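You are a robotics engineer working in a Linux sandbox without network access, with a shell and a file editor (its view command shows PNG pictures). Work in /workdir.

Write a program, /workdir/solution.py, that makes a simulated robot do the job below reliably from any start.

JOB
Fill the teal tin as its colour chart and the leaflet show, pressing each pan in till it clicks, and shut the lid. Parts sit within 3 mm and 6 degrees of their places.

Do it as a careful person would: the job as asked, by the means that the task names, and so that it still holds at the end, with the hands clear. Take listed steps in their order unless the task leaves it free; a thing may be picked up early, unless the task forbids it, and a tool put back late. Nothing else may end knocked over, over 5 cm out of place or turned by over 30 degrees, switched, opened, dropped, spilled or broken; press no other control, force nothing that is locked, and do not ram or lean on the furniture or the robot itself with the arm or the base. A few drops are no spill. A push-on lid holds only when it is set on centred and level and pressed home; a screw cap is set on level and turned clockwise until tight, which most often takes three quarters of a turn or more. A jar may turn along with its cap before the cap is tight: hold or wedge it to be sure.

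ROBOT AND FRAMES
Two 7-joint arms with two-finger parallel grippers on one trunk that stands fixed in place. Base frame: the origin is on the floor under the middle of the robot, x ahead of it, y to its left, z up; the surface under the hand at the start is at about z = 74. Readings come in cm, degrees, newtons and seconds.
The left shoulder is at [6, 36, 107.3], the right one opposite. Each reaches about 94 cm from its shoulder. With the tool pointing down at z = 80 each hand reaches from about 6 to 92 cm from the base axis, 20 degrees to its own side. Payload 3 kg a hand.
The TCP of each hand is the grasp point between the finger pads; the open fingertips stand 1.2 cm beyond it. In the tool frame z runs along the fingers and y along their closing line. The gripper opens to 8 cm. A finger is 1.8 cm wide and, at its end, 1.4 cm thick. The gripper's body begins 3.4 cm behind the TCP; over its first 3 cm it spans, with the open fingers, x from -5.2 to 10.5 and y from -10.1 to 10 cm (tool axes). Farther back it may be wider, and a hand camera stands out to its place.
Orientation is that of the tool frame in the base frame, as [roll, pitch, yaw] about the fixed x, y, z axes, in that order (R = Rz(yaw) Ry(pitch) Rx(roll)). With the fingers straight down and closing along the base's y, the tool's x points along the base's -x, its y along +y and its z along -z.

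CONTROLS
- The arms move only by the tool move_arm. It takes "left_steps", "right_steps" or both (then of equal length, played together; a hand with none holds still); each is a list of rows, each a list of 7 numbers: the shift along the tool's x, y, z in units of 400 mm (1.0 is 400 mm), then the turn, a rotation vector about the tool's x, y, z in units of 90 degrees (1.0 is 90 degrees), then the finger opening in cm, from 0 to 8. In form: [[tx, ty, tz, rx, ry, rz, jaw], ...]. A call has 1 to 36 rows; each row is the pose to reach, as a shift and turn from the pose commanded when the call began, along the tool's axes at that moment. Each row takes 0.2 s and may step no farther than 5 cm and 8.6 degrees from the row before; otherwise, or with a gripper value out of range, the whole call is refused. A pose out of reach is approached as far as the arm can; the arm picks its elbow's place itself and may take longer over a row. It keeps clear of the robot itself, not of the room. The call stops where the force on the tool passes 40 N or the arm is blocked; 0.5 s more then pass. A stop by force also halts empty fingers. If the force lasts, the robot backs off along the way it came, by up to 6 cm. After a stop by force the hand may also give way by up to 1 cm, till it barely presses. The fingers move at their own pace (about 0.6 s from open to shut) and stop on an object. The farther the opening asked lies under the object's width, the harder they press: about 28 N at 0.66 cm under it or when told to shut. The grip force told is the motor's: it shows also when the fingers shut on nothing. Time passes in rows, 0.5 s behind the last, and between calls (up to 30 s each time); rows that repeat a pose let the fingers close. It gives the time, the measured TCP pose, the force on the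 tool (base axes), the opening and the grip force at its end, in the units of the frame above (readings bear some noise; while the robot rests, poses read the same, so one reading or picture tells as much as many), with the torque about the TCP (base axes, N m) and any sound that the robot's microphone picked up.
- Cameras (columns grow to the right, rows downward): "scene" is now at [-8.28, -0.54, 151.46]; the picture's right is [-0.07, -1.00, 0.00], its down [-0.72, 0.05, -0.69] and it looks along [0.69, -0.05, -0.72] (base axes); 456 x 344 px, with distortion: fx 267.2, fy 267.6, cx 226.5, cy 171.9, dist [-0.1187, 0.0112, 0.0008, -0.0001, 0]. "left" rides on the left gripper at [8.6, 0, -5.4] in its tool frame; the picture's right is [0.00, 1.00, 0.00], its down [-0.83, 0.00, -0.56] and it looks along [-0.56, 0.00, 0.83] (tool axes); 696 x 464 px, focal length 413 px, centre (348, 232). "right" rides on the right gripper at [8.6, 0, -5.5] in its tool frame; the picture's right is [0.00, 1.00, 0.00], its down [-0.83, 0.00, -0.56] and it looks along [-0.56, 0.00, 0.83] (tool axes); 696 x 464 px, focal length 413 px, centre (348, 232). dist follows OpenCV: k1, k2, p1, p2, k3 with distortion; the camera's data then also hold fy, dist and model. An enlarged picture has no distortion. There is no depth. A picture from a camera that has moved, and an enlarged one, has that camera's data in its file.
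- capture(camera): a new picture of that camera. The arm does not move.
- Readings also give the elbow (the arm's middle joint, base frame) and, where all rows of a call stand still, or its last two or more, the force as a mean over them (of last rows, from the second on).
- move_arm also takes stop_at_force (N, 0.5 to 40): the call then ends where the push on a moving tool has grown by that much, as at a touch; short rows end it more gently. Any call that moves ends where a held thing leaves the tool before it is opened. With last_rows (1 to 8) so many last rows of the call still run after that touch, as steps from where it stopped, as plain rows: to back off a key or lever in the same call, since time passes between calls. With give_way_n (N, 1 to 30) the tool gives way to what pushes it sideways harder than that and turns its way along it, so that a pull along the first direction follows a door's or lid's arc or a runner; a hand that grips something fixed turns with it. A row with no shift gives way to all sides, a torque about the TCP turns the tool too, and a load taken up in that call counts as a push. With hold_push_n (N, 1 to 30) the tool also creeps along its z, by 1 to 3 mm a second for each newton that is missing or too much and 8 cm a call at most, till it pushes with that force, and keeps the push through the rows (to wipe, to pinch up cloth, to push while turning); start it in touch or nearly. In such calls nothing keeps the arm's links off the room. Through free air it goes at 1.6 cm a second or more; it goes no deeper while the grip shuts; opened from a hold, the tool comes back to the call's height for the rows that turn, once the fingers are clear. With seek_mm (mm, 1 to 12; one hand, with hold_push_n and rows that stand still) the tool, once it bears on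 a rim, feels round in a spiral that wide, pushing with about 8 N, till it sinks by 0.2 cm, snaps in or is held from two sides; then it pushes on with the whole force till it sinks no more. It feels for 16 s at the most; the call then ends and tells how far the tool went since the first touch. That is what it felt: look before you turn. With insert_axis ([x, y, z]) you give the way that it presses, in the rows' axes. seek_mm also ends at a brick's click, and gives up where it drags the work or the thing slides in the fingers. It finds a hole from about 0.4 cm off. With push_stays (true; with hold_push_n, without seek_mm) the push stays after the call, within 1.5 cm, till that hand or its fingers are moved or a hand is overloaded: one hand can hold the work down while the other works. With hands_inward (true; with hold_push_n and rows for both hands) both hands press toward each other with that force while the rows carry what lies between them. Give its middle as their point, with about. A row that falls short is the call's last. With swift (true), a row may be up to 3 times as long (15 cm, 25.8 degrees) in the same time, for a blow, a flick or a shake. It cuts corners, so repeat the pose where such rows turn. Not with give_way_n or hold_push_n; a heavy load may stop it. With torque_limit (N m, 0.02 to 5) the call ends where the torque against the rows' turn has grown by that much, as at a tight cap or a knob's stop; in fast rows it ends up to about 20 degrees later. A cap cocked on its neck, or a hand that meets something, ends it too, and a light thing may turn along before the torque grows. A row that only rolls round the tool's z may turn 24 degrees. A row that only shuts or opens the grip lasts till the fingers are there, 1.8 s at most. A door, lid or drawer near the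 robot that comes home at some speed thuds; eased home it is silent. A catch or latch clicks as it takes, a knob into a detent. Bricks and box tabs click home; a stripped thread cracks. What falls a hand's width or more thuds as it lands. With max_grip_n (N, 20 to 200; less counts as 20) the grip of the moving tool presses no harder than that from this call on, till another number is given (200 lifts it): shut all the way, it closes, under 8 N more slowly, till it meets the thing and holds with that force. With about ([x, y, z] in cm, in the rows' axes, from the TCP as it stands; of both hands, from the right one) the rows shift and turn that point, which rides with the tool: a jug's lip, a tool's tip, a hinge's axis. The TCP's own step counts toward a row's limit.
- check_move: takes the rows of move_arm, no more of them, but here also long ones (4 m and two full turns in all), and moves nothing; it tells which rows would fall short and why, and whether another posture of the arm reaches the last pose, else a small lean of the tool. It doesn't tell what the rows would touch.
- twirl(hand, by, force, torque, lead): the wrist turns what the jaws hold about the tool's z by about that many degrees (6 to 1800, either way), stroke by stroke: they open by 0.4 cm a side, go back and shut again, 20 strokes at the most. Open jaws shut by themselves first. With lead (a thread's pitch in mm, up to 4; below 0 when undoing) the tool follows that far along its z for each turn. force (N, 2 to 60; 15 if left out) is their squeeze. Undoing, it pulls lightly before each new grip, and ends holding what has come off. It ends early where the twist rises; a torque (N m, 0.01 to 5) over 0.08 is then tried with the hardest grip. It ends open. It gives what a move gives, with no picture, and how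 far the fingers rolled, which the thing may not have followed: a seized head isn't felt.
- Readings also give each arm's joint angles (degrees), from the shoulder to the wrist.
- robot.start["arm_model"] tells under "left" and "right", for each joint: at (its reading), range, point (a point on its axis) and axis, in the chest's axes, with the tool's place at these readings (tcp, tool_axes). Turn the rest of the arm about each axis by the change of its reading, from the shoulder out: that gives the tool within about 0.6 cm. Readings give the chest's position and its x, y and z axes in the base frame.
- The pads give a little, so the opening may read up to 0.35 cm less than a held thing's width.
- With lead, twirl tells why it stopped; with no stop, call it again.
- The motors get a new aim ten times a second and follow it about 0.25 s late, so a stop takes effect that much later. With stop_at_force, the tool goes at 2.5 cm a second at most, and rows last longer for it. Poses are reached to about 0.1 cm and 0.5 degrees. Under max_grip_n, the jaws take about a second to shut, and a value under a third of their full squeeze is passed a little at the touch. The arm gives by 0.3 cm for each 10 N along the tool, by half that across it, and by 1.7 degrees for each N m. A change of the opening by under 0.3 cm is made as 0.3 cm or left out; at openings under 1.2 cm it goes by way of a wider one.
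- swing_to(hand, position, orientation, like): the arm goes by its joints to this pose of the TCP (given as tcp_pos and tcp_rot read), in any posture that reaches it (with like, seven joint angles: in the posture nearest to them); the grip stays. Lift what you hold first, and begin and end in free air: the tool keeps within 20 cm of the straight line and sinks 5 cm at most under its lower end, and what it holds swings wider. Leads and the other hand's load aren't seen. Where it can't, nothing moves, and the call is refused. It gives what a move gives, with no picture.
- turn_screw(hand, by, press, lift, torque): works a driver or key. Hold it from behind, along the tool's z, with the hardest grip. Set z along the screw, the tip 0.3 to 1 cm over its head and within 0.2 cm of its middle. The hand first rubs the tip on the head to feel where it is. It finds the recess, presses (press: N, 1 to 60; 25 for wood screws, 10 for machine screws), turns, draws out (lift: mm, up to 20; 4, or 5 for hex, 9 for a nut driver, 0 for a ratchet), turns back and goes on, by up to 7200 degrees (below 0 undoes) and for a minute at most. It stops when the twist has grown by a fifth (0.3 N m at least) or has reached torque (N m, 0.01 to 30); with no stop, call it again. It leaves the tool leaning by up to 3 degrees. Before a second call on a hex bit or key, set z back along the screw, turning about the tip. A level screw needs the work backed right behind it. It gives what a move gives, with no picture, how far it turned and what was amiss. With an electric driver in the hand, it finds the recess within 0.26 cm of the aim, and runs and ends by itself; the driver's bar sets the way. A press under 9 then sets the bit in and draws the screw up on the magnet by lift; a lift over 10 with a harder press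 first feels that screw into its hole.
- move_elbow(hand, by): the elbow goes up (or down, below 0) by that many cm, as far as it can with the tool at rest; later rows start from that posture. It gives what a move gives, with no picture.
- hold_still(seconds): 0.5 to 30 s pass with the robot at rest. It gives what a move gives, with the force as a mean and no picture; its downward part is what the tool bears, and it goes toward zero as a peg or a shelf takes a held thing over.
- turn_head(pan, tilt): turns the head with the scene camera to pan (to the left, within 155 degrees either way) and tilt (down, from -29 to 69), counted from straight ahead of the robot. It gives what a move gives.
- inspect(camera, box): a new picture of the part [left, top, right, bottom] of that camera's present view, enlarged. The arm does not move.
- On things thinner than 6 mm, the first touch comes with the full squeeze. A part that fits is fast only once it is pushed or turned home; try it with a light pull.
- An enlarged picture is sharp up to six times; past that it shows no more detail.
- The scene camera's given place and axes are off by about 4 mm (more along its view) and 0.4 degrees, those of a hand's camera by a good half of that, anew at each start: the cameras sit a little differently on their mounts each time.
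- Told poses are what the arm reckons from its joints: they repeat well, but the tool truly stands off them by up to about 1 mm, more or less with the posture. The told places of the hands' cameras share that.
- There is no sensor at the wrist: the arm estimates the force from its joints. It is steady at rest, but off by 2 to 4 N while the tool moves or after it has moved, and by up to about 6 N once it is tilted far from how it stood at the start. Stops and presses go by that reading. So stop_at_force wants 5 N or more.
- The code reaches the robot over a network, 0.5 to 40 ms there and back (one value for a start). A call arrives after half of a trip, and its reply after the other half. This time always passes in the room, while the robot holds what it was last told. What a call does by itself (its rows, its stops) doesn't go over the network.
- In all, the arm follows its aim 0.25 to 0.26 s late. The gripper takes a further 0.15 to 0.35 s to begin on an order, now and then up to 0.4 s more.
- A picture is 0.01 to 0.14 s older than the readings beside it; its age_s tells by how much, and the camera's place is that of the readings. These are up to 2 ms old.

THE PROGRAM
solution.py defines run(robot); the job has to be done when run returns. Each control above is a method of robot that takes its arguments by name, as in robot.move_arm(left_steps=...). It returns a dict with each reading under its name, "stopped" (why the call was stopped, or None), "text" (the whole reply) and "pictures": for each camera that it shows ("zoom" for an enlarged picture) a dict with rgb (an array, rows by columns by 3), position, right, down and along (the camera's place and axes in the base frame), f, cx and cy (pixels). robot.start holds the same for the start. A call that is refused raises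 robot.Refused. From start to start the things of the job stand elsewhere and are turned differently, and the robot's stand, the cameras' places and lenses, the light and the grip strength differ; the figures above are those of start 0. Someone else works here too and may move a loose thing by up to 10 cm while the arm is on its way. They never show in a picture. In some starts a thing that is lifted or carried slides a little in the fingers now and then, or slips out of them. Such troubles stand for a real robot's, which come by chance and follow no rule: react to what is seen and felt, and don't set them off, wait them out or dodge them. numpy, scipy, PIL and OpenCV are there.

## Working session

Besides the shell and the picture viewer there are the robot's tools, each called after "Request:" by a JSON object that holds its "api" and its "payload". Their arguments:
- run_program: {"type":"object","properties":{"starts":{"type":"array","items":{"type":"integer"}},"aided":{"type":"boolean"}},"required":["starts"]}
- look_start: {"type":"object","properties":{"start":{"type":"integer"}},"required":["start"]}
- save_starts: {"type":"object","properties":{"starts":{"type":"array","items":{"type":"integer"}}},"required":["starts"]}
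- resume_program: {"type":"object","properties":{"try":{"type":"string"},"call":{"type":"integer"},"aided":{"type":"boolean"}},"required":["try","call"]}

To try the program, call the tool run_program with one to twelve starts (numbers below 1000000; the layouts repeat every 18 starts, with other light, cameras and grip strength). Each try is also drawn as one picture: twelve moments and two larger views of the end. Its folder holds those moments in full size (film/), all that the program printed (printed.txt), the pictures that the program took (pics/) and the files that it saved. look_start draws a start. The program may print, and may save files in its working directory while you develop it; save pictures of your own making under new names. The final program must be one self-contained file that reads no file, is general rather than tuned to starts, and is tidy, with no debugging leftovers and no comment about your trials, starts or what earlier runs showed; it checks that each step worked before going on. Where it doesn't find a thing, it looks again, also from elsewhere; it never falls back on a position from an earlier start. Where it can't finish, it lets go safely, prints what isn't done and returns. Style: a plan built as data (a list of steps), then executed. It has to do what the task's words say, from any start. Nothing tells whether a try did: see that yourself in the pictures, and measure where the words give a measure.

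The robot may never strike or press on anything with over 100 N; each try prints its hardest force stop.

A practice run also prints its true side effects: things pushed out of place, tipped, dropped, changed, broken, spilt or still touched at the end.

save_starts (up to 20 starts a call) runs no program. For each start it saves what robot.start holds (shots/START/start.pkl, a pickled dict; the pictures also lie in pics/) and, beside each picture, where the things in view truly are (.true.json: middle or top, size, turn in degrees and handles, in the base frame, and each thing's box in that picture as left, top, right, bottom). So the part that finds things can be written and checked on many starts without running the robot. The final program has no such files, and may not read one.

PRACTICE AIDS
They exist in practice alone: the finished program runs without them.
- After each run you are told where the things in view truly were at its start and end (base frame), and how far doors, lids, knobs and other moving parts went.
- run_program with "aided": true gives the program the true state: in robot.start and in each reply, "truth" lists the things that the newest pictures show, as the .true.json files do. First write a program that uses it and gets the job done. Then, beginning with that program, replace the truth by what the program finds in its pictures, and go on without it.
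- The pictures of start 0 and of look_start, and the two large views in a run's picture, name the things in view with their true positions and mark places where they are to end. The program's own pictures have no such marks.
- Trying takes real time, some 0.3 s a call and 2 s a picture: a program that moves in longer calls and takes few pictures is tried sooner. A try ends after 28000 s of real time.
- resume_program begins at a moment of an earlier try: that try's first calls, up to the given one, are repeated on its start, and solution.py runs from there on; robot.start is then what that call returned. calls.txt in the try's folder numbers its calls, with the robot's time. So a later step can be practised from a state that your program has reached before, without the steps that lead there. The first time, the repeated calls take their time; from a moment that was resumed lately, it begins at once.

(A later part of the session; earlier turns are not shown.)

```bash
cd /workdir && cat src/80_worker.py src/90_plan.py
```

```text
# ---------------------------------------------------------------- the work

TOUCH = 8.0


class Worker(Scout):
    """Takes the parts, sets them in and shuts the lid."""

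    # --- taking and setting down

    def mind_load(self):
        """Makes sure that the hand still holds its part."""
        load = self.load
        if load and load.arm.opening < width_in(load.part.kind, load.held.inv()) - 0.6:
            self.hints.append(load.arm.pose.p)
            self.load = None
            raise Trouble(f"the {load.part.kind.name} has slipped from the fingers")

    def weigh_up(self, view=None):
        """Measures how the part sits in the hand; tells whether it shows there."""
        self.mind_load()
        load = self.load
        arm, part = load.arm, load.part
        view = view or arm.see(arm.pose(load.held.p), 3 + 2 * np.linalg.norm(part.kind.half))
        guess = view.tool @ load.held
        fit = fit_edges(part.kind, guess, [view], (0.1, 0.05, 0.04), (0.4, 0.4, 0.4, 8, 8, 8))
        for x, z, turn in itertools.product((0, -0.5, 0.5), (0, 0.4), (0, -15, 15)):
            if fit.score > 0.85:
                break
            start = Pose(guess.p + view.tool.R @ (x, 0, z), rot(view.tool.R[:, 1], turn) @ guess.R)
            other = fit_edges(part.kind, start, [view], (0.4, 0.2, 0.1, 0.04), (1, 1, 1, 20, 20, 20))
            fit = other if other.score > fit.score + 0.03 else fit
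        if fit.score > 0.5:
            part.pose = fit.pose
            if part.colour is None:
                read_paint(part, view)
            load.held = view.tool.inv() @ part.pose
        return fit.score > 0.5

    def take(self, part, grasp):
        """Takes a part, unless a last look from above shows that it lies otherwise than planned for."""
        arm, planned = grasp.arm, part.pose
        self.go(arm, (planned @ grasp.hold).along((0, 0, -HOVER)), grasp.jaw)
        if not self.check(arm, part):
            self.bench.parts.remove(part)
            self.hints.append(planned.p)
            raise Trouble(f"the {part.kind.name} is not where it was")
        if planned.gap(part.pose)[0] > 0.5 or planned.gap(part.pose)[1] > 6:
            return
        pose = part.pose @ grasp.hold
        arm.move(pose.along((0, 0, -1.8)))
        self.bench.parts.remove(part)
        self.hints.append(part.pose.p)
        if arm.nudge(pose.p - arm.pose.p, step=0.45, stop_at_force=TOUCH):
            raise Trouble("the fingers have met something")
        arm.arrive(pose)
        arm.grip(0)
        self.load = Load(arm, part, clamped(part.kind, arm.pose.inv() @ part.pose, arm.opening))
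        self.mind_load()
        arm.nudge(CARRY * UP, step=1.0)
        if not self.weigh_up():
            raise Trouble(f"the {part.kind.name} does not show in the hand")
        self.hints.pop()

    def let_go(self, play):
        """Opens the fingers a little and draws them off; the part counts as lying where it was let go."""
        arm, part = self.load.arm, self.load.part
        part.pose, self.load = arm.pose @ self.load.held, None
        self.bench.parts.append(part)
        arm.grip(arm.opening + 0.13 + play)
        arm.nudge(HOVER * UP, step=1.2)
        return part

    def put_down(self, takers, shun=None):
        """Sets the held part down where it is better to take, upright if that can be done."""
        bench, load = self.bench, self.load
        arm, part = load.arm, load.part
        rank = min(upright_rank(part.kind, part.pose.R), 2)
        choices = [(max(rank, 1), takers), (max(rank, 1), self.arms), (3, ()), (4, ())]
        pose = next(filter(None, (bench.landing(arm, part, load.held, *choice, shun) for choice in choices)), None)
        if not pose:
            raise Trouble(f"there is no place to put the {part.kind.name} down")
        self.go(arm, pose.shifted(2.5 * UP))
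        self.weigh_up()
        spot = pose(load.held.p)
        floor = bench.ground().top(spot + 2 * UP)[0]
        arm.nudge(UP * (floor + 0.1 - lowest(part.kind, arm.pose @ load.held)), stop_at_force=TOUCH)
        self.let_go(1.0)
        part.pose = squared(part.pose)
        part.pose = part.pose.shifted(UP * (floor - lowest(part.kind, part.pose)))
        self.find_again(arm, part)

    def find_again(self, arm, part):
        """Enters a part that was let go as the hand's camera shows it."""
        if not self.check(arm, part):
            self.bench.parts.remove(part)
            self.take_stock(arm, arm.see(part.pose.p, 14))
            self.hints.append(part.pose.p)

    def fetch(self, well, takers):
        """Takes the part for a well, or first does what it takes to get at it."""
        bench, part = self.bench, self.find_for(well)
        if well.catches(self.tin.pose.inv() @ part.pose) and not bench.grasps(part, fine_holds(part), takers):
            self.hover_over(takers[0], well, HOVER)
            return self.settle(takers[0], well, part)
        grasp = bench.next_grasp(part, takers)
        if grasp:
            return self.take(part, grasp)
        blocker = bench.blocker(part)
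        grasp = blocker and bench.next_grasp(blocker, self.arms, shun=part)
        if grasp:
            return self.take(blocker, grasp)
        grasp = bench.any_grasp(part)
        if grasp:
            return self.take(part, grasp)
        if self.tin.covers(part.pose.p) or not self.bring_tin_near(part):
            raise Trouble(f"no hand gets at the part for the {well.name}")

    # --- filling the tin

    def set_in(self, well):
        """Brings the held part over its well, steers it by both as one picture shows them, and lets it drop in."""
        def aim():
            pose = self.bench.entry(arm, well, load.held)
            if not pose:
                raise Trouble(f"the {kind.name} has shifted in the fingers")
            return pose

        def over(gap):
            pose = aim()
            return pose.shifted(UP * max(0.0, tin.pose.p[2] + gap - lowest(kind, pose @ load.held)))

        tin, load = self.tin, self.load
        arm, kind = load.arm, well.kind
        self.go_in_from_front(arm, over(CARRY))
        self.watch_tin(arm, well.seat.p * (1, 1, 0))
        self.weigh_up()
        for _ in range(3):
            arm.move(over(1.3), step=0.8)
            arm.nudge(over(0.7).p - arm.pose.p, stop_at_force=TOUCH)
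            view = arm.see((tin.pose @ well.seat).p + 0.6 * UP, 4.5 + 2 * np.linalg.norm(kind.half))
            self.weigh_up(view)
            self.watch_marks(view.behind(load.boxes().grown(0.05).at(view.tool)))
            if aim().gap(arm.pose)[1] < 1.3:
                break
        foot = load.held(kind.foot)
        arm.nudge(over(0.12)(foot) - arm.pose(foot), stop_at_force=TOUCH)
        arm.trim(foot, aim()(foot), 0.025)
        if arm.pose.p[2] > aim().p[2] + 0.06:
            arm.nudge(UP * (aim().p[2] - arm.pose.p[2]), step=0.2, stop_at_force=TOUCH)
        self.mind_load()
        self.settle(arm, well, self.let_go(0.4))

    def go_in_from_front(self, arm, pose):
        """To a pose over the tin; from outside it comes by the front, so as to carry little over the rest."""
        tin = self.tin
        gate = pose.shifted(tin.pose.R[:, 1] * (-Tin.HALF[1] - 2 - tin.pose.inv()(pose.p)[1]))
        if not tin.covers(arm.pose.p) and arm.room(Pose.stack([gate]), WIDE / 2, self.bench.obstacles())[0] > 0.9:
            self.go(arm, gate)
        self.go(arm, pose)

    def see_in(self, arm, well):
        """The pose, in the tin's frame, of the part in a well or on its rim; None if the camera shows none."""
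        tin, kind = self.tin, well.kind
        self.watch_tin(arm, well.seat.p * (1, 1, 0))
        seat = tin.pose @ well.seat
        others = Boxes.union([w.kind.box.at(w.seat) for w in tin.wells if w.filled and w is not well])
        view = arm.see(seat.p + 0.5 * UP, 4.5 + 2 * np.linalg.norm(kind.half))
        fit = fit_in_well(kind, seat, view.behind((others + Tin.DECK).at(tin.pose)))
        return tin.pose.inv() @ fit.pose if fit.score > 0.65 else None

    def hover_over(self, arm, well, height):
        """Brings the shut fingertips to that height over the part in a well."""
        top = (self.tin.pose @ well.seat).p + well.kind.half[0 if well.kind is BRUSH else 2] * UP
        holds = fine_holds(Part(well.kind, well.seat))
        entry = self.bench.entry(arm, well, holds[0].inv()) or self.bench.entry(arm, well, holds[1].inv())
        self.go(arm, Pose(top + (TIP + height) * UP, entry.R), 0.0)
        arm.grip(0)
        return top

    def stroke(self, arm, well, part):
        """Wipes a part that has caught on the rim of its well inward and round, with shut fingers and a light push."""
        top = self.hover_over(arm, well, HOVER)
        inward = (top - part.pose(part.kind.foot) + 0.5 * part.pose.R[:, 2]) * (1, 1, 0)
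        arm.move(Pose((*top[:2], part.pose(part.kind.hull)[:, 2].max() + TIP + 0.1), arm.pose.R), step=1.0)
        way = [(0, 0, 0)] * 4 + [share * inward for share in (0.25, 0.5, 0.75, 1)]
        way += [inward + 0.12 * rot("z", turn) @ unit(inward) for turn in range(0, 361, 45)] + [inward]
        arm.play([Pose(np.array(shift) @ arm.pose.R) for shift in way], hold_push_n=6)
        arm.nudge(HOVER * UP, step=1.0)

    def settle(self, arm, well, part):
        """Counts a well as filled once its part shows in it, and helps a part in that has caught on the rim."""
        bench, tin = self.bench, self.tin
        part.pose = tin.pose @ well.seat
        for strokes_left in (2, 1, 0):
            pose = self.see_in(arm, well)
            if not pose:
                break
            if well.seats(pose):
                bench.parts = [other for other in bench.parts if not tin.covers(other.pose.p)]
                well.filled = True
                return
            part.pose = tin.pose @ pose
            if part.kind is BRUSH or not strokes_left or not well.catches(pose):
                break
            self.stroke(arm, well, part)
        self.find_again(arm, part)
        raise Trouble(f"the {part.kind.name} has not dropped into its place")

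    def fill(self, well):
        for _ in range(12):
            if well.filled:
                return
            takers = self.bench.setters(well)
            if not takers:
                self.bring_tin_near()
            elif not self.load:
                self.fetch(well, takers)
            elif self.load.part is self.part_for(well) and self.bench.entry(self.load.arm, well, self.load.held):
                self.set_in(well)
            else:
                self.put_down(takers, self.part_for(well))
        raise Trouble(f"the part for the {well.name} does not get there")

    def push_home(self, arm, top, depth, most):
        """Presses on a point with shut fingers, ever harder up to `most`, till it clicks; tells whether it did."""
        arm.move(Pose(top + (TIP + 0.3) * UP, arm.pose.R), step=1.0)
        free, pushed = arm.lift, 0.0
        try:
            for further in (0.3 + depth, *[0.2] * 8):
                stopped = arm.nudge(-further * UP, step=0.2, stop_at_force=30)
                pushed += further
                if arm.heard("snap", "click"):
                    return True
                if stopped or arm.lift - free > most:
                    break
            return False
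        finally:
            arm.nudge((pushed + 2.0) * UP, step=0.8)

    def press(self, well):
        """Presses a pan in till it clicks; one that lies fully down and yields to no push is home already."""
        self.fill(well)
        arm = self.bench.setters(well)[0]
        top = self.hover_over(arm, well, 1.65)
        if any(self.push_home(arm, top + 0.15 * UP, 1.0, 30) for _ in range(2)):
            return
        pose = self.see_in(arm, well)
        if not (pose and well.seats(pose, pressed=True)):
            well.filled = False
            self.hints.append(top)
            raise Trouble(f"the {well.name} does not click")

    # --- the tin and its lid

    def bring_tin_near(self, *needed):
        """Shifts the tin, if the hands would not reach all of it or the parts round it; tells whether it did."""
        bench = self.bench
        if self.load:
            self.put_down(self.arms)
        for parts in ([part for part in bench.parts if bench.can_take(part, self.tin, *bench.parts)], needed):
            if bench.workable(0.5, parts):
                return False
            shift = bench.tin_shift(parts)
            if shift:
                self.drag_tin(*shift)
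                return True
        raise Trouble("the tin cannot be brought within reach")

    def drag_tin(self, grasp, goal):
        """Pinches the tin's wall and slides the tin over the table."""
        tin, (arm, hold, jaw) = self.tin, grasp
        self.go(arm, (tin.pose @ hold).shifted(HOVER * UP), jaw)
        self.watch_tin(arm, hold.p * (1, 1, 0))
        arm.move((tin.pose @ hold).shifted(UP))
        if arm.nudge((tin.pose @ hold).p - arm.pose.p, stop_at_force=TOUCH):
            raise Trouble("the fingers have met the tin")
        arm.grip(0)
        distance, angle = tin.pose.gap(goal)
        count = math.ceil(max(distance / 0.6, angle / 2.0, 1))
        try:
            arm.follow([tin.pose.toward(goal, (i + 1) / count) @ hold for i in range(count)])
        finally:
            self.place_tin(arm.pose @ hold.inv())
            arm.grip(jaw)
            arm.nudge(HOVER * UP, step=1.0)
        self.locate_tin()

    def lid_way(self):
        way = self.bench.lid_push()
        if not way:
            raise Trouble("no hand gets at the lid")
        return way

    def lower_lid(self):
        """Pushes the lid over from behind, till it lies on its clasp."""
        if not self.bench.lid_push():
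            self.bring_tin_near()
        arm, path = self.lid_way()
        self.go(arm, path[0], 0.0)
        arm.grip(0)
        try:
            arm.follow(arm.between(arm.pose, path[1], 1.0), stop_at_force=TOUCH)
            arm.follow(arm.between(arm.pose, path[2], 0.4) + path[3:])
        except Trouble:
            arm.nudge(UP * (path[0].p[2] + 2 - arm.pose.p[2]), step=2.0)
            raise
        self.tin.angle = Tin.AJAR

    def snap_lid(self):
        arm, path = self.lid_way()
        self.go(arm, path[-1], 0.0)
        top = np.array([*arm.pose.p[:2], self.tin.pose.p[2] + Tin.HINGE[2] + Tin.LID_DEPTH])
        if not self.push_home(arm, top + 1.4 * UP, 1.8, 25):
            raise Trouble("the lid does not click shut")

    # --- when something goes wrong

    def recover(self, again):
        """Lifts the hands off whatever they met; after a bump, or when trouble comes again, looks round anew."""
        bumped = any(arm.reply["stopped"] for arm in self.arms)
        with suppress(Trouble):
            self.mind_load()
        for arm in self.arms:
            if arm.pose.p[2] < self.bench.table + 8:
                with suppress(Trouble):
                    if not self.load and arm.opening > arm.jaw + 0.3:
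                        arm.grip(arm.opening + 1.0)
                    arm.nudge(3 * UP, step=1.0)
        if (bumped or again) and self.tin.pose and self.tin.angle > Tin.AJAR:
            with suppress(Trouble):
                self.park()
                self.locate_tin()

    def clear_hands(self):
        if self.load:
            self.put_down(self.arms)
        self.park()


# ---------------------------------------------------------------- the plan

Step = namedtuple("Step", "what action args", defaults=[()])
ATTEMPTS = 10


def make_plan(worker):
    tin = worker.tin
    plan = [Step("measure the hand cameras", worker.find_lenses),
            Step("survey the table", worker.survey_table),
            Step("find the tin", worker.locate_tin),
            Step("read the colour chart", worker.read_chart),
            Step("find the parts", worker.find_all),
            Step("bring the tin within reach", worker.bring_tin_near)]
    for well in tin.wells:
        plan.append(Step(f"set in the {well.name}", worker.fill, (well,)))
        if well.kind.rim:
            plan.append(Step(f"press in the {well.name}", worker.press, (well,)))
    return plan + [Step("find the filled tin", worker.locate_tin),
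                   Step("lower the lid", worker.lower_lid),
                   Step("press the lid shut", worker.snap_lid),
                   Step("clear the hands", worker.clear_hands)]


def carry_out(step, worker):
    """Does one step, anew after each trouble; tells whether it is done."""
    for attempt in range(ATTEMPTS):
        try:
            step.action(*step.args)
            return True
        except Trouble as trouble:
            print(f"{step.what}: {trouble}")
            worker.recover(again=attempt > 1)
    return False


def run(robot):
    worker = Worker(robot)
    plan = make_plan(worker)
    for index, step in enumerate(plan):
        if not carry_out(step, worker):
            carry_out(plan[-1], worker)
            print("Not done: " + "; ".join(rest.what for rest in plan[index:-1] or plan[-1:]))
            return
    print("The tin is filled and shut.")
```

```bash
cd /workdir && cat src/00_head.py src/10_geometry.py src/20_hand.py src/35_things.py
```

```text
"""Fills the paint tin as its colour chart and the leaflet show, and shuts the lid.

Lengths are in cm, angles in degrees, forces in newtons.
"""
import copy
import itertools
import math
from collections import namedtuple
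from contextlib import contextmanager, suppress

import cv2
import numpy as np
from scipy.optimize import linear_sum_assignment
from scipy.spatial.transform import Rotation


# ---------------------------------------------------------------- geometry

UP = np.array([0.0, 0.0, 1.0])


def rot(axis, degrees):
    """Rotation matrix about a named axis or a vector."""
    axis = np.eye(3)["xyz".index(axis)] if isinstance(axis, str) else unit(axis)
    return cv2.Rodrigues(axis * math.radians(degrees))[0]


def rotvec(R):
    """Rotation vector in degrees."""
    return Rotation.from_matrix(R).as_rotvec(degrees=True)


def from_rotvec(w):
    return cv2.Rodrigues(np.radians(np.asarray(w, float)))[0]


def unit(v):
    v = np.asarray(v, float)
    return v / np.maximum(np.linalg.norm(v, axis=-1, keepdims=True), 1e-12)


def wrap(degrees, period=360.0):
    return (degrees + period / 2) % period - period / 2


def dot(a, b):
    return (a * b).sum(-1)


def heading(v):
    return np.degrees(np.arctan2(v[..., 1], v[..., 0]))


def angle_between(a, b):
    return np.degrees(np.arccos(np.clip(dot(unit(a), unit(b)), -1, 1)))


def turn_onto(a, b):
    """The smallest rotation that takes direction a to direction b."""
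    axis = np.cross(a, b)
    return rot(axis, angle_between(a, b)) if np.linalg.norm(axis) > 1e-9 else np.eye(3)


class Pose:
    """A rigid placement, or a stack of them: position p and rotation R."""

    def __init__(self, p=(0, 0, 0), R=None):
        self.p = np.array(p, float)
        self.R = np.eye(3) if R is None else np.array(R, float)

    @staticmethod
    def stack(poses):
        return Pose(np.reshape([pose.p for pose in poses], (-1, 3)), np.reshape([pose.R for pose in poses], (-1, 3, 3)))

    def __getitem__(self, index):
        return Pose(self.p[index], self.R[index])

    def __call__(self, points):
        return np.einsum("...ij,...j->...i", self.R, points) + self.p

    def __matmul__(self, other):
        return Pose(self(other.p), self.R @ other.R)

    def inv(self):
        return Pose(-np.einsum("...ji,...j->...i", self.R, self.p), np.swapaxes(self.R, -1, -2))

    def shifted(self, by):
        return Pose(self.p + by, self.R)

    def along(self, by):
        """Shifted along its own axes."""
        return Pose(self(by), self.R)

    def toward(self, other, share):
        w = rotvec(other.R @ self.R.T)
        return Pose(self.p + share * (other.p - self.p), from_rotvec(share * w) @ self.R)

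    def gap(self, other):
        """Distance and angle to another pose."""
        return np.linalg.norm(other.p - self.p), np.linalg.norm(rotvec(other.R @ self.R.T))

    @property
    def yaw(self):
        return heading(self.R[..., 0])

    @property
    def tilt(self):
        return angle_between(self.R[..., 2], UP)


def turned(R):
    return Pose(R=R)


def level(x, y, z, yaw=0.0):
    return Pose((x, y, z), rot("z", yaw))


class Boxes:
    """A set of oriented boxes: middles, axes and half sizes."""

    def __init__(self, c=(), R=(), h=()):
        self.c = np.array(c, float).reshape(-1, 3)
        self.R = np.array(R, float).reshape(-1, 3, 3)
        self.h = np.array(h, float).reshape(-1, 3)

    @staticmethod
    def spans(*boxes):
        """Axis-parallel boxes, each given as (x0, x1, y0, y1, z0, z1)."""
        b = np.array(boxes, float).reshape(-1, 3, 2)
        return Boxes(b.mean(2), [np.eye(3)] * len(b), abs(b[..., 1] - b[..., 0]) / 2)

    @staticmethod
    def union(sets):
        sets = [Boxes(), *sets]
        return Boxes(*(np.concatenate([getattr(b, field) for b in sets]) for field in "cRh"))

    def __add__(self, other):
        return Boxes.union([self, other])

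    def __len__(self):
        return len(self.c)

    def at(self, pose):
        """These boxes at a pose, or at each pose of a stack."""
        placed = Pose(pose.p.reshape(-1, 1, 3), pose.R.reshape(-1, 1, 3, 3)) @ Pose(self.c, self.R)
        return Boxes(placed.p, placed.R, np.broadcast_to(self.h, placed.p.shape))

    def grown(self, by):
        return Boxes(self.c, self.R, self.h + by)

    def distance(self, points):
        """From each point to the nearest box; below zero inside."""
        points = np.asarray(points, float).reshape(-1, 3)
        if not len(self):
            return np.full(len(points), np.inf)
        d = abs(np.einsum("pbi,bij->pbj", points[:, None] - self.c, self.R)) - self.h
        return (np.linalg.norm(np.maximum(d, 0), axis=2) + np.minimum(d.max(2), 0)).min(1)

    def gaps(self, other, far):
        """For each box a lower bound of its gap to the other boxes, up to `far`; below zero where they overlap."""
        spread = [np.einsum("bij,bj->bi", abs(b.R), b.h) for b in (self, other)]
        i, j = np.nonzero((abs(self.c[:, None] - other.c) - spread[0][:, None] - spread[1] < far).all(2))
        A, B = self.R[i].transpose(0, 2, 1), other.R[j].transpose(0, 2, 1)
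        axes = unit(np.concatenate([A, B, np.cross(A[:, :, None], B[:, None]).reshape(-1, 9, 3) + 1e-9], 1))
        apart = (abs(dot(axes, (other.c[j] - self.c[i])[:, None]))
                 - dot(abs(axes @ self.R[i]), self.h[i, None]) - dot(abs(axes @ other.R[j]), other.h[j, None]))
        gaps = np.full(len(self), float(far))
        np.minimum.at(gaps, i, apart.max(1))
        return gaps

    def clearance(self, other, far=1.5):
        return self.gaps(other, far).min(initial=far)

    def clearances(self, poses, other, far=1.5):
        """The clearance with these boxes at each pose of a stack."""
        return self.at(poses).gaps(other, far).reshape(len(poses.p), len(self)).min(1, initial=far)

    def cast(self, starts, ends):
        """For each line, the share of its length at which it first meets a box; infinite if it never does."""
        starts, ends = np.broadcast_arrays(np.reshape(starts, (-1, 3)), np.reshape(ends, (-1, 3)))
        start = np.einsum("pbi,bij->pbj", starts[:, None] - self.c, self.R)
        way = np.einsum("pi,bij->pbj", ends - starts, self.R)
        way = np.where(abs(way) < 1e-9, 1e-9, way)
        a, b = (-self.h - start) / way, (self.h - start) / way
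        enter, leave = np.minimum(a, b).max(2), np.maximum(a, b).min(2)
        return np.where((enter < leave) & (leave > 0), enter, np.inf).min(1, initial=np.inf)

    def hide(self, eye, points):
        """Which points lie behind or in a box, as seen from the eye."""
        return self.cast(eye, points) < 1

    def top(self, points):
        """The height of the highest surface under each point."""
        return np.reshape(points, (-1, 3))[:, 2] - self.cast(points, points - UP)


# ---------------------------------------------------------------- the hand

DOWN = np.diag([-1.0, 1.0, -1.0])
TIP = 1.2
WIDE = 8.0
LENS = Pose((8.58, 0.0, -5.5), np.column_stack([(0, 1, 0), unit((-0.827, 0, -0.562)), unit((-0.562, 0, 0.827))]))
LENS_SLANT = angle_between(LENS.R[:, 2], UP)
PALM = Boxes.spans((-3.2, 3.2, -10.2, 10.2, -10.0, -3.4), (-5.3, -3.0, -1.8, 1.8, -8.5, -3.5),
                   (3.0, 10.6, -1.4, 1.4, -10.0, -3.4), (-5.5, 5.5, -5.5, 5.5, -27.0, -10.0))
WRIST = Boxes.spans((-6.0, 6.0) * 3)
FINGERS = {side: Boxes.spans((-0.92, 0.92, 0, 1.42 * side, -0.6, TIP), (-1.05, 1.05, 0, 2.7 * side, -3.5, -0.6))
           for side in (-1, 1)}


def fingers(jaw):
    return Boxes.union([finger.at(Pose((0, side * jaw / 2, 0))) for side, finger in FINGERS.items()])


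def finger_edges(jaw):
    """Edges of the finger pads that the hand's camera sees, in the tool frame."""
    edges = Edges()
    for side, (x, y), (tip_x, tip_z), (top_y, top_z) in ((-1, (0.917, 0.957), (0.869, 0.974), (0.817, -0.613)),
                                                         (1, (0.914, 0.930), (0.626, 1.179), (0.788, -0.617))):
        def at(px, py, pz):
            return px, side * (jaw / 2 + py), pz
        fine = dict(step=0.05, trim=0.0)
        edges += Edges.line(at(x, y, -0.4), at(x, y, 0.8), (0, side, 0), **fine)
        edges += Edges.line(at(tip_x, 0.25, tip_z), at(tip_x, 0.8, tip_z), (0, 0, 1), signed=0, **fine)
        edges += Edges.line(at(0.6, top_y, top_z), at(-0.6, top_y, top_z), (0, side, 0), **fine)
    return edges


def tool(yaw, pitch=0.0, roll=0.0):
    """Fingers down with the camera looking toward `yaw`; pitch swings the fingertips that way too."""
    return rot("z", yaw) @ rot("y", -pitch) @ rot("x", roll) @ DOWN


def slant(pose):
    """How far a tool pose is from pointing straight down."""
    return 180 - pose.tilt


# ---------------------------------------------------------------- the things of the job

def outline(half, corner, step=0.15):
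    """Points round a level rectangle with round corners, and their outward normals."""
    points, normals = [], []
    for quarter in range(4):
        R = rot("z", 90 * quarter)
        a, b = np.roll(half[:2], quarter) - corner
        straight, bent = round(2 * b / step), int(corner * math.pi / 2 / step)
        for y in (np.arange(straight) + 0.5) / max(straight, 1) * 2 * b - b:
            points.append(R @ (a + corner, y, 0))
            normals.append(R[:, 0])
        for angle in (np.arange(bent) + 0.5) / max(bent, 1) * 90:
            normals.append(R @ rot("z", angle)[:, 0])
            points.append(R @ (a, b, 0) + corner * normals[-1])
    return np.array(points), np.array(normals)


class Kind:
    """A kind of white part: an upright prism with round corners; x is its short way, z points to its paint.

    `grip` is the tool's pose on it for setting it into the tin, the fingertips halfway down its sides.
    """

    def __init__(self, name, size, corner, bevels, rim=0.0):
        self.name, self.half, self.corner, self.bevels, self.rim = name, np.array(size) / 2, corner, bevels, rim
        self.grip = Pose((0, 0, TIP), tool(90))
        self.round, self.foot = corner >= self.half[0], -self.half[2] * UP
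        self.points, self.normals = outline(self.half, corner)
        self.hull = np.concatenate([self.points + s * self.half[2] * UP for s in (-1, 1)])
        self.box = Boxes([(0, 0, 0)], [np.eye(3)], [self.half])

    def edges(self, pose, view):
        eye, n, height = pose.inv()(view.eye), self.normals, self.half[2]
        along, edges = np.cross(UP, n), Edges()
        for end, bevel in zip((UP, -UP), self.bevels):
            points = self.points + height * end
            side_on, end_on = ((eye - points) * n).sum(1, keepdims=True), eye @ end - height
            touch = unit(np.where((side_on > 0) & (end_on > 0), n + end, abs(end_on) * n + abs(side_on) * end))
            ring = Edges(points + bevel * (touch - n - end), along, -touch, 0.6 * (end_on > 0))
            edges += ring[(side_on[:, 0] > 0) | (end_on > 0)]
        if self.rim and eye[2] > height + 0.2 * np.linalg.norm(eye):
            edges += Edges(self.points + height * UP - self.rim * n, along, n, 1)
        for signs in itertools.product((-1, 1), (-1, 1), (0,)):
            middle = (self.half - self.corner) * signs
            way = (eye - middle) * (1, 1, 0)
            angle = math.degrees(math.acos(min(1.0, self.corner / max(np.linalg.norm(way), 1e-6))))
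            for normal in (rot("z", turn) @ unit(way) for turn in (-angle, angle)):
                if (normal * signs >= 0).all() and np.linalg.norm(way) > 0.2 * np.linalg.norm(eye):
                    edge = middle + self.corner * normal
                    edges += Edges.line(edge - height * UP, edge + height * UP, normal, signed=0, trim=0.2)
        return edges


class Brush:
    """The brush; z runs from its butt to its tip."""

    PROFILE = ((-8.5, 0.32), (-8.25, 0.48), (4.27, 0.48), (4.75, 0.48), (6.67, 0.28), (7.22, 0.31), (8.5, 0.04))
    SIGNED = (0.6, 0.6, 0.0, 0.0, 0.6, 0.6)
    name, round, rim = "brush", True, 0.0
    half, foot = np.array([0.48, 0.48, 8.5]), np.zeros(3)
    box = Boxes([(0, 0, 0)], [np.eye(3)], [half])
    grip = Pose((TIP - 0.3, 0, 0), rot("y", -90))
    hull = np.array([rot("z", a) @ (r, 0, z) for z, r in PROFILE for a in range(0, 360, 45)])

    def edges(self, pose, view):
        eye, edges = pose.inv()(view.eye), Edges()
        facing, distance = heading(eye), max(np.linalg.norm(eye[:2]), 1.0)
        for (a, ra), (b, rb), signed in zip(self.PROFILE, self.PROFILE[1:], self.SIGNED):
            angle = math.degrees(math.acos(np.clip((ra + (rb - ra) / (b - a) * (eye[2] - a)) / distance, -1, 1)))
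            for normal in (rot("z", facing + turn)[:, 0] for turn in (-angle, angle)):
                edges += Edges.line(a * UP + ra * normal, b * UP + rb * normal, normal, signed, step=0.25, trim=0.08)
        normals = np.array([rot("z", facing + turn)[:, 0] for turn in np.linspace(-55, 55, 16)])
        for index, brighter in ((0, -UP), (2, UP), (4, -UP)):
            z, radius = self.PROFILE[index]
            if index or eye[2] > z:
                edges += Edges(z * UP + radius * normals, np.cross(UP, normals), [brighter] * len(normals), 0.8)
        return edges


BRUSH = Brush()
PAN = Kind("pan", (2.2, 3.4, 1.6), 0.13, (0.0, 0.04), rim=0.123)
ROUND = Kind("round pan", (2.99, 2.99, 1.6), 1.495, (0.0, 0.04), rim=0.123)
ERASER = Kind("eraser", (2.8, 3.4, 1.6), 0.2, (0.2, 0.2))
KINDS = (PAN, ROUND, ERASER)


class Part:
    """A part as last seen; `colour` is that of its paint, once the paint has been seen."""

    def __init__(self, kind, pose, colour=None, score=0.0):
        self.kind, self.pose, self.colour, self.score = kind, pose, colour, score

    def boxes(self):
        return self.kind.box.at(self.pose)


def rectangle(x, y, half_x, half_y, z=0.0):
    return np.array([(x + a * half_x, y + b * half_y, z) for a, b in ((-1, -1), (1, -1), (1, 1), (-1, 1))])


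class Well:
    """A place in the tin for a kind of part; `swatch` is where the chart in the lid shows its colour."""

    PLAY = 0.05

    def __init__(self, name, kind, x, y, swatch=None):
        self.name, self.kind, self.swatch = name, kind, swatch
        self.colour, self.filled = None, False
        self.seat, self.let_go = Pose((x, y, 0.3)), (0.25, 1.1)
        self.mouth = self.paint = Edges()
        if kind is BRUSH:
            self.seat, self.let_go = Pose((x, y, 0.7), rot("y", 90) @ rot("z", 180)), (0.3, 1.15)
        elif kind.round:
            radius = (kind.half[0] + self.PLAY) / math.cos(math.radians(15))
            self.mouth = Edges.ring(np.array([(x, y, 0) + radius * rot("z", a)[:, 0] for a in range(15, 360, 30)]), True)
        else:
            self.mouth = Edges.ring(rectangle(x, y, *(kind.half[:2] + self.PLAY)), True)
        if kind is PAN:
            self.paint = Edges.ring(self.seat(rectangle(0, 0, *(kind.half[:2] - kind.rim), kind.half[2])), True)

    def miss(self, pose):
        """How far a part at this pose (in the tin's frame) lies beside its seat, and by what angle it is turned."""
        turn = angle_between(pose.R[:, 2], self.seat.R[:, 2])
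        spin = 0.0 if self.kind.round else abs(wrap(pose.yaw, 180))
        return np.linalg.norm((pose.p - self.seat.p)[:2]), max(turn, spin)

    def catches(self, pose):
        """Whether a part at this pose (in the tin's frame) lies in this well or on its rim."""
        distance, turn = self.miss(pose)
        return distance < 0.6 and turn < 20

    def seats(self, pose, pressed=False):
        """Whether it lies in this well; a pan stands a little proud till it is pressed."""
        distance, turn = self.miss(pose)
        proud = 0.15 if pressed else 0.36 if self.kind.rim else 0.22
        return distance < 0.27 and turn < 4.5 and pose.p[2] - self.seat.p[2] < proud


class Tin:
    """The tin. Its frame lies in the middle of the tray's top: x along the rows, y toward the hinge."""

    HALF = np.array([11.3, 7.0])
    TRAY = 0.8
    RIM = 0.42
    WALL = 0.14
    HINGE = np.array([0.0, 7.0, 0.4])
    LID_DEPTH = 1.25
    AJAR = 7.0
    CHART_DEPTH = 1.1
    CHART_LANE = 0.4
    SWATCH_HALF = (1.1, 1.6)
    CRADLES = Boxes.spans(*((x - 0.25, x + 0.25, -0.9, 0.9, 0, 0.8) for x in (-8.9, -3.2, 3.2, 8.9)))
    DECK = Boxes.spans((-HALF[0], HALF[0], -HALF[1], HALF[1], -TRAY, -0.03))
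    round = False

    def __init__(self):
        self.pose, self.angle = None, 125.0
        self.rows = [[Well(f"{row} row, pan {i + 1}", PAN, 2.7 * i - 9.2, y, swatch=(2.7 * i - 9.2, on_lid))
                      for i in range(6)] for row, y, on_lid in (("back", 3.5, -2.1), ("front", -3.5, 2.9))]
        self.extras = [Well("eraser", ERASER, 8.5, -3.5), Well("round pan", ROUND, 8.5, 3.5)]
        self.cradle = Well("brush", BRUSH, 0.0, 0.0)
        self.wells = [*self.rows[0], *self.rows[1], *self.extras, self.cradle]
        x, y = self.HALF
        self.sides = [(-x, x, -y, self.WALL - y), (-x, x, y - self.WALL, y), (-x, self.WALL - x, -y, y),
                      (x - self.WALL, x, -y, y)]

    def mouths(self, eye):
        edges = sum((well.mouth for well in self.wells if not well.filled), Edges())
        return edges[~self.contents().grown(0.08).hide(eye, edges.points)]

    def paints(self):
        return sum((well.paint for well in self.wells if well.filled), Edges())

    def marks(self, pose, view):
        """The edges to steer by: those of the empty wells, and once all are filled those of the paint."""
        return self.mouths(pose.inv()(view.eye)) or self.paints()

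    def edges(self, pose, view):
        eye, corners, edges = pose.inv()(view.eye), rectangle(0, 0, *(self.HALF - self.WALL)), Edges()
        for a, b in zip(corners, np.roll(corners, -1, 0)):
            inward = unit(np.cross(UP, b - a))
            height = UP * self.RIM * ((eye - a) @ inward < 0)
            edges += Edges.line(a + height, b + height, inward, step=0.25, trim=1.5)
        edges = edges[~self.contents().grown(0.08).hide(eye, edges.points)] + self.mouths(eye) + self.paints()
        return edges[~self.lid_boxes(Pose()).grown(0.08).hide(eye, edges.points)]

    def lid(self, pose, angle=None):
        """The lid's frame: as the tin's when shut, but at the height of the hinge."""
        swung = rot("x", -(self.angle if angle is None else angle))
        return pose @ Pose(self.HINGE, swung) @ Pose(-self.HINGE * (1, 1, 0))

    def lid_boxes(self, pose, angle=None):
        x, y = self.HALF
        top = (-x, x, -y, y, self.CHART_DEPTH, self.LID_DEPTH)
        clasp = (-2.2, 2.2, -y - 0.35, -y, -0.4, 0.4)
        return Boxes.spans(top, clasp, *((*side, 0, self.LID_DEPTH) for side in self.sides)).at(self.lid(pose, angle))

    def covers(self, point):
        return (abs(self.pose.inv()(point)[:2]) < self.HALF).all()

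    def contents(self):
        return Boxes.union([self.CRADLES, *(w.kind.box.at(w.seat) for w in self.wells if w.filled)])

    def base_boxes(self, pose):
        x, y = self.HALF
        tray = Boxes.spans((-x, x, -y, y, -self.TRAY, 0), *((*side, 0, self.RIM) for side in self.sides))
        return (tray + self.contents()).at(pose)

    def boxes(self):
        return self.base_boxes(self.pose) + self.lid_boxes(self.pose)


BOARD_HALF = np.array([12.0, 10.0])
BOARD_HEIGHT = 0.6
BOARD_EDGES = Edges.ring(rectangle(0, 0, *BOARD_HALF), False, signed=0, step=0.5, trim=1.5)
BRUSH_RESTS = Boxes.spans(*((x - 0.4, x + 0.4, -1.0, 1.0, -1.6, 0.1) for x in (-3.2, 3.2)))
BEYOND_TABLE = Boxes.spans((-60, 100, 67, 120, 0, 100), (-60, 100, -120, -67, 0, 100))
LEAFLET_SIZE = (42.0, 29.7)
LEAFLET_LEAN = rot("y", 30)
```

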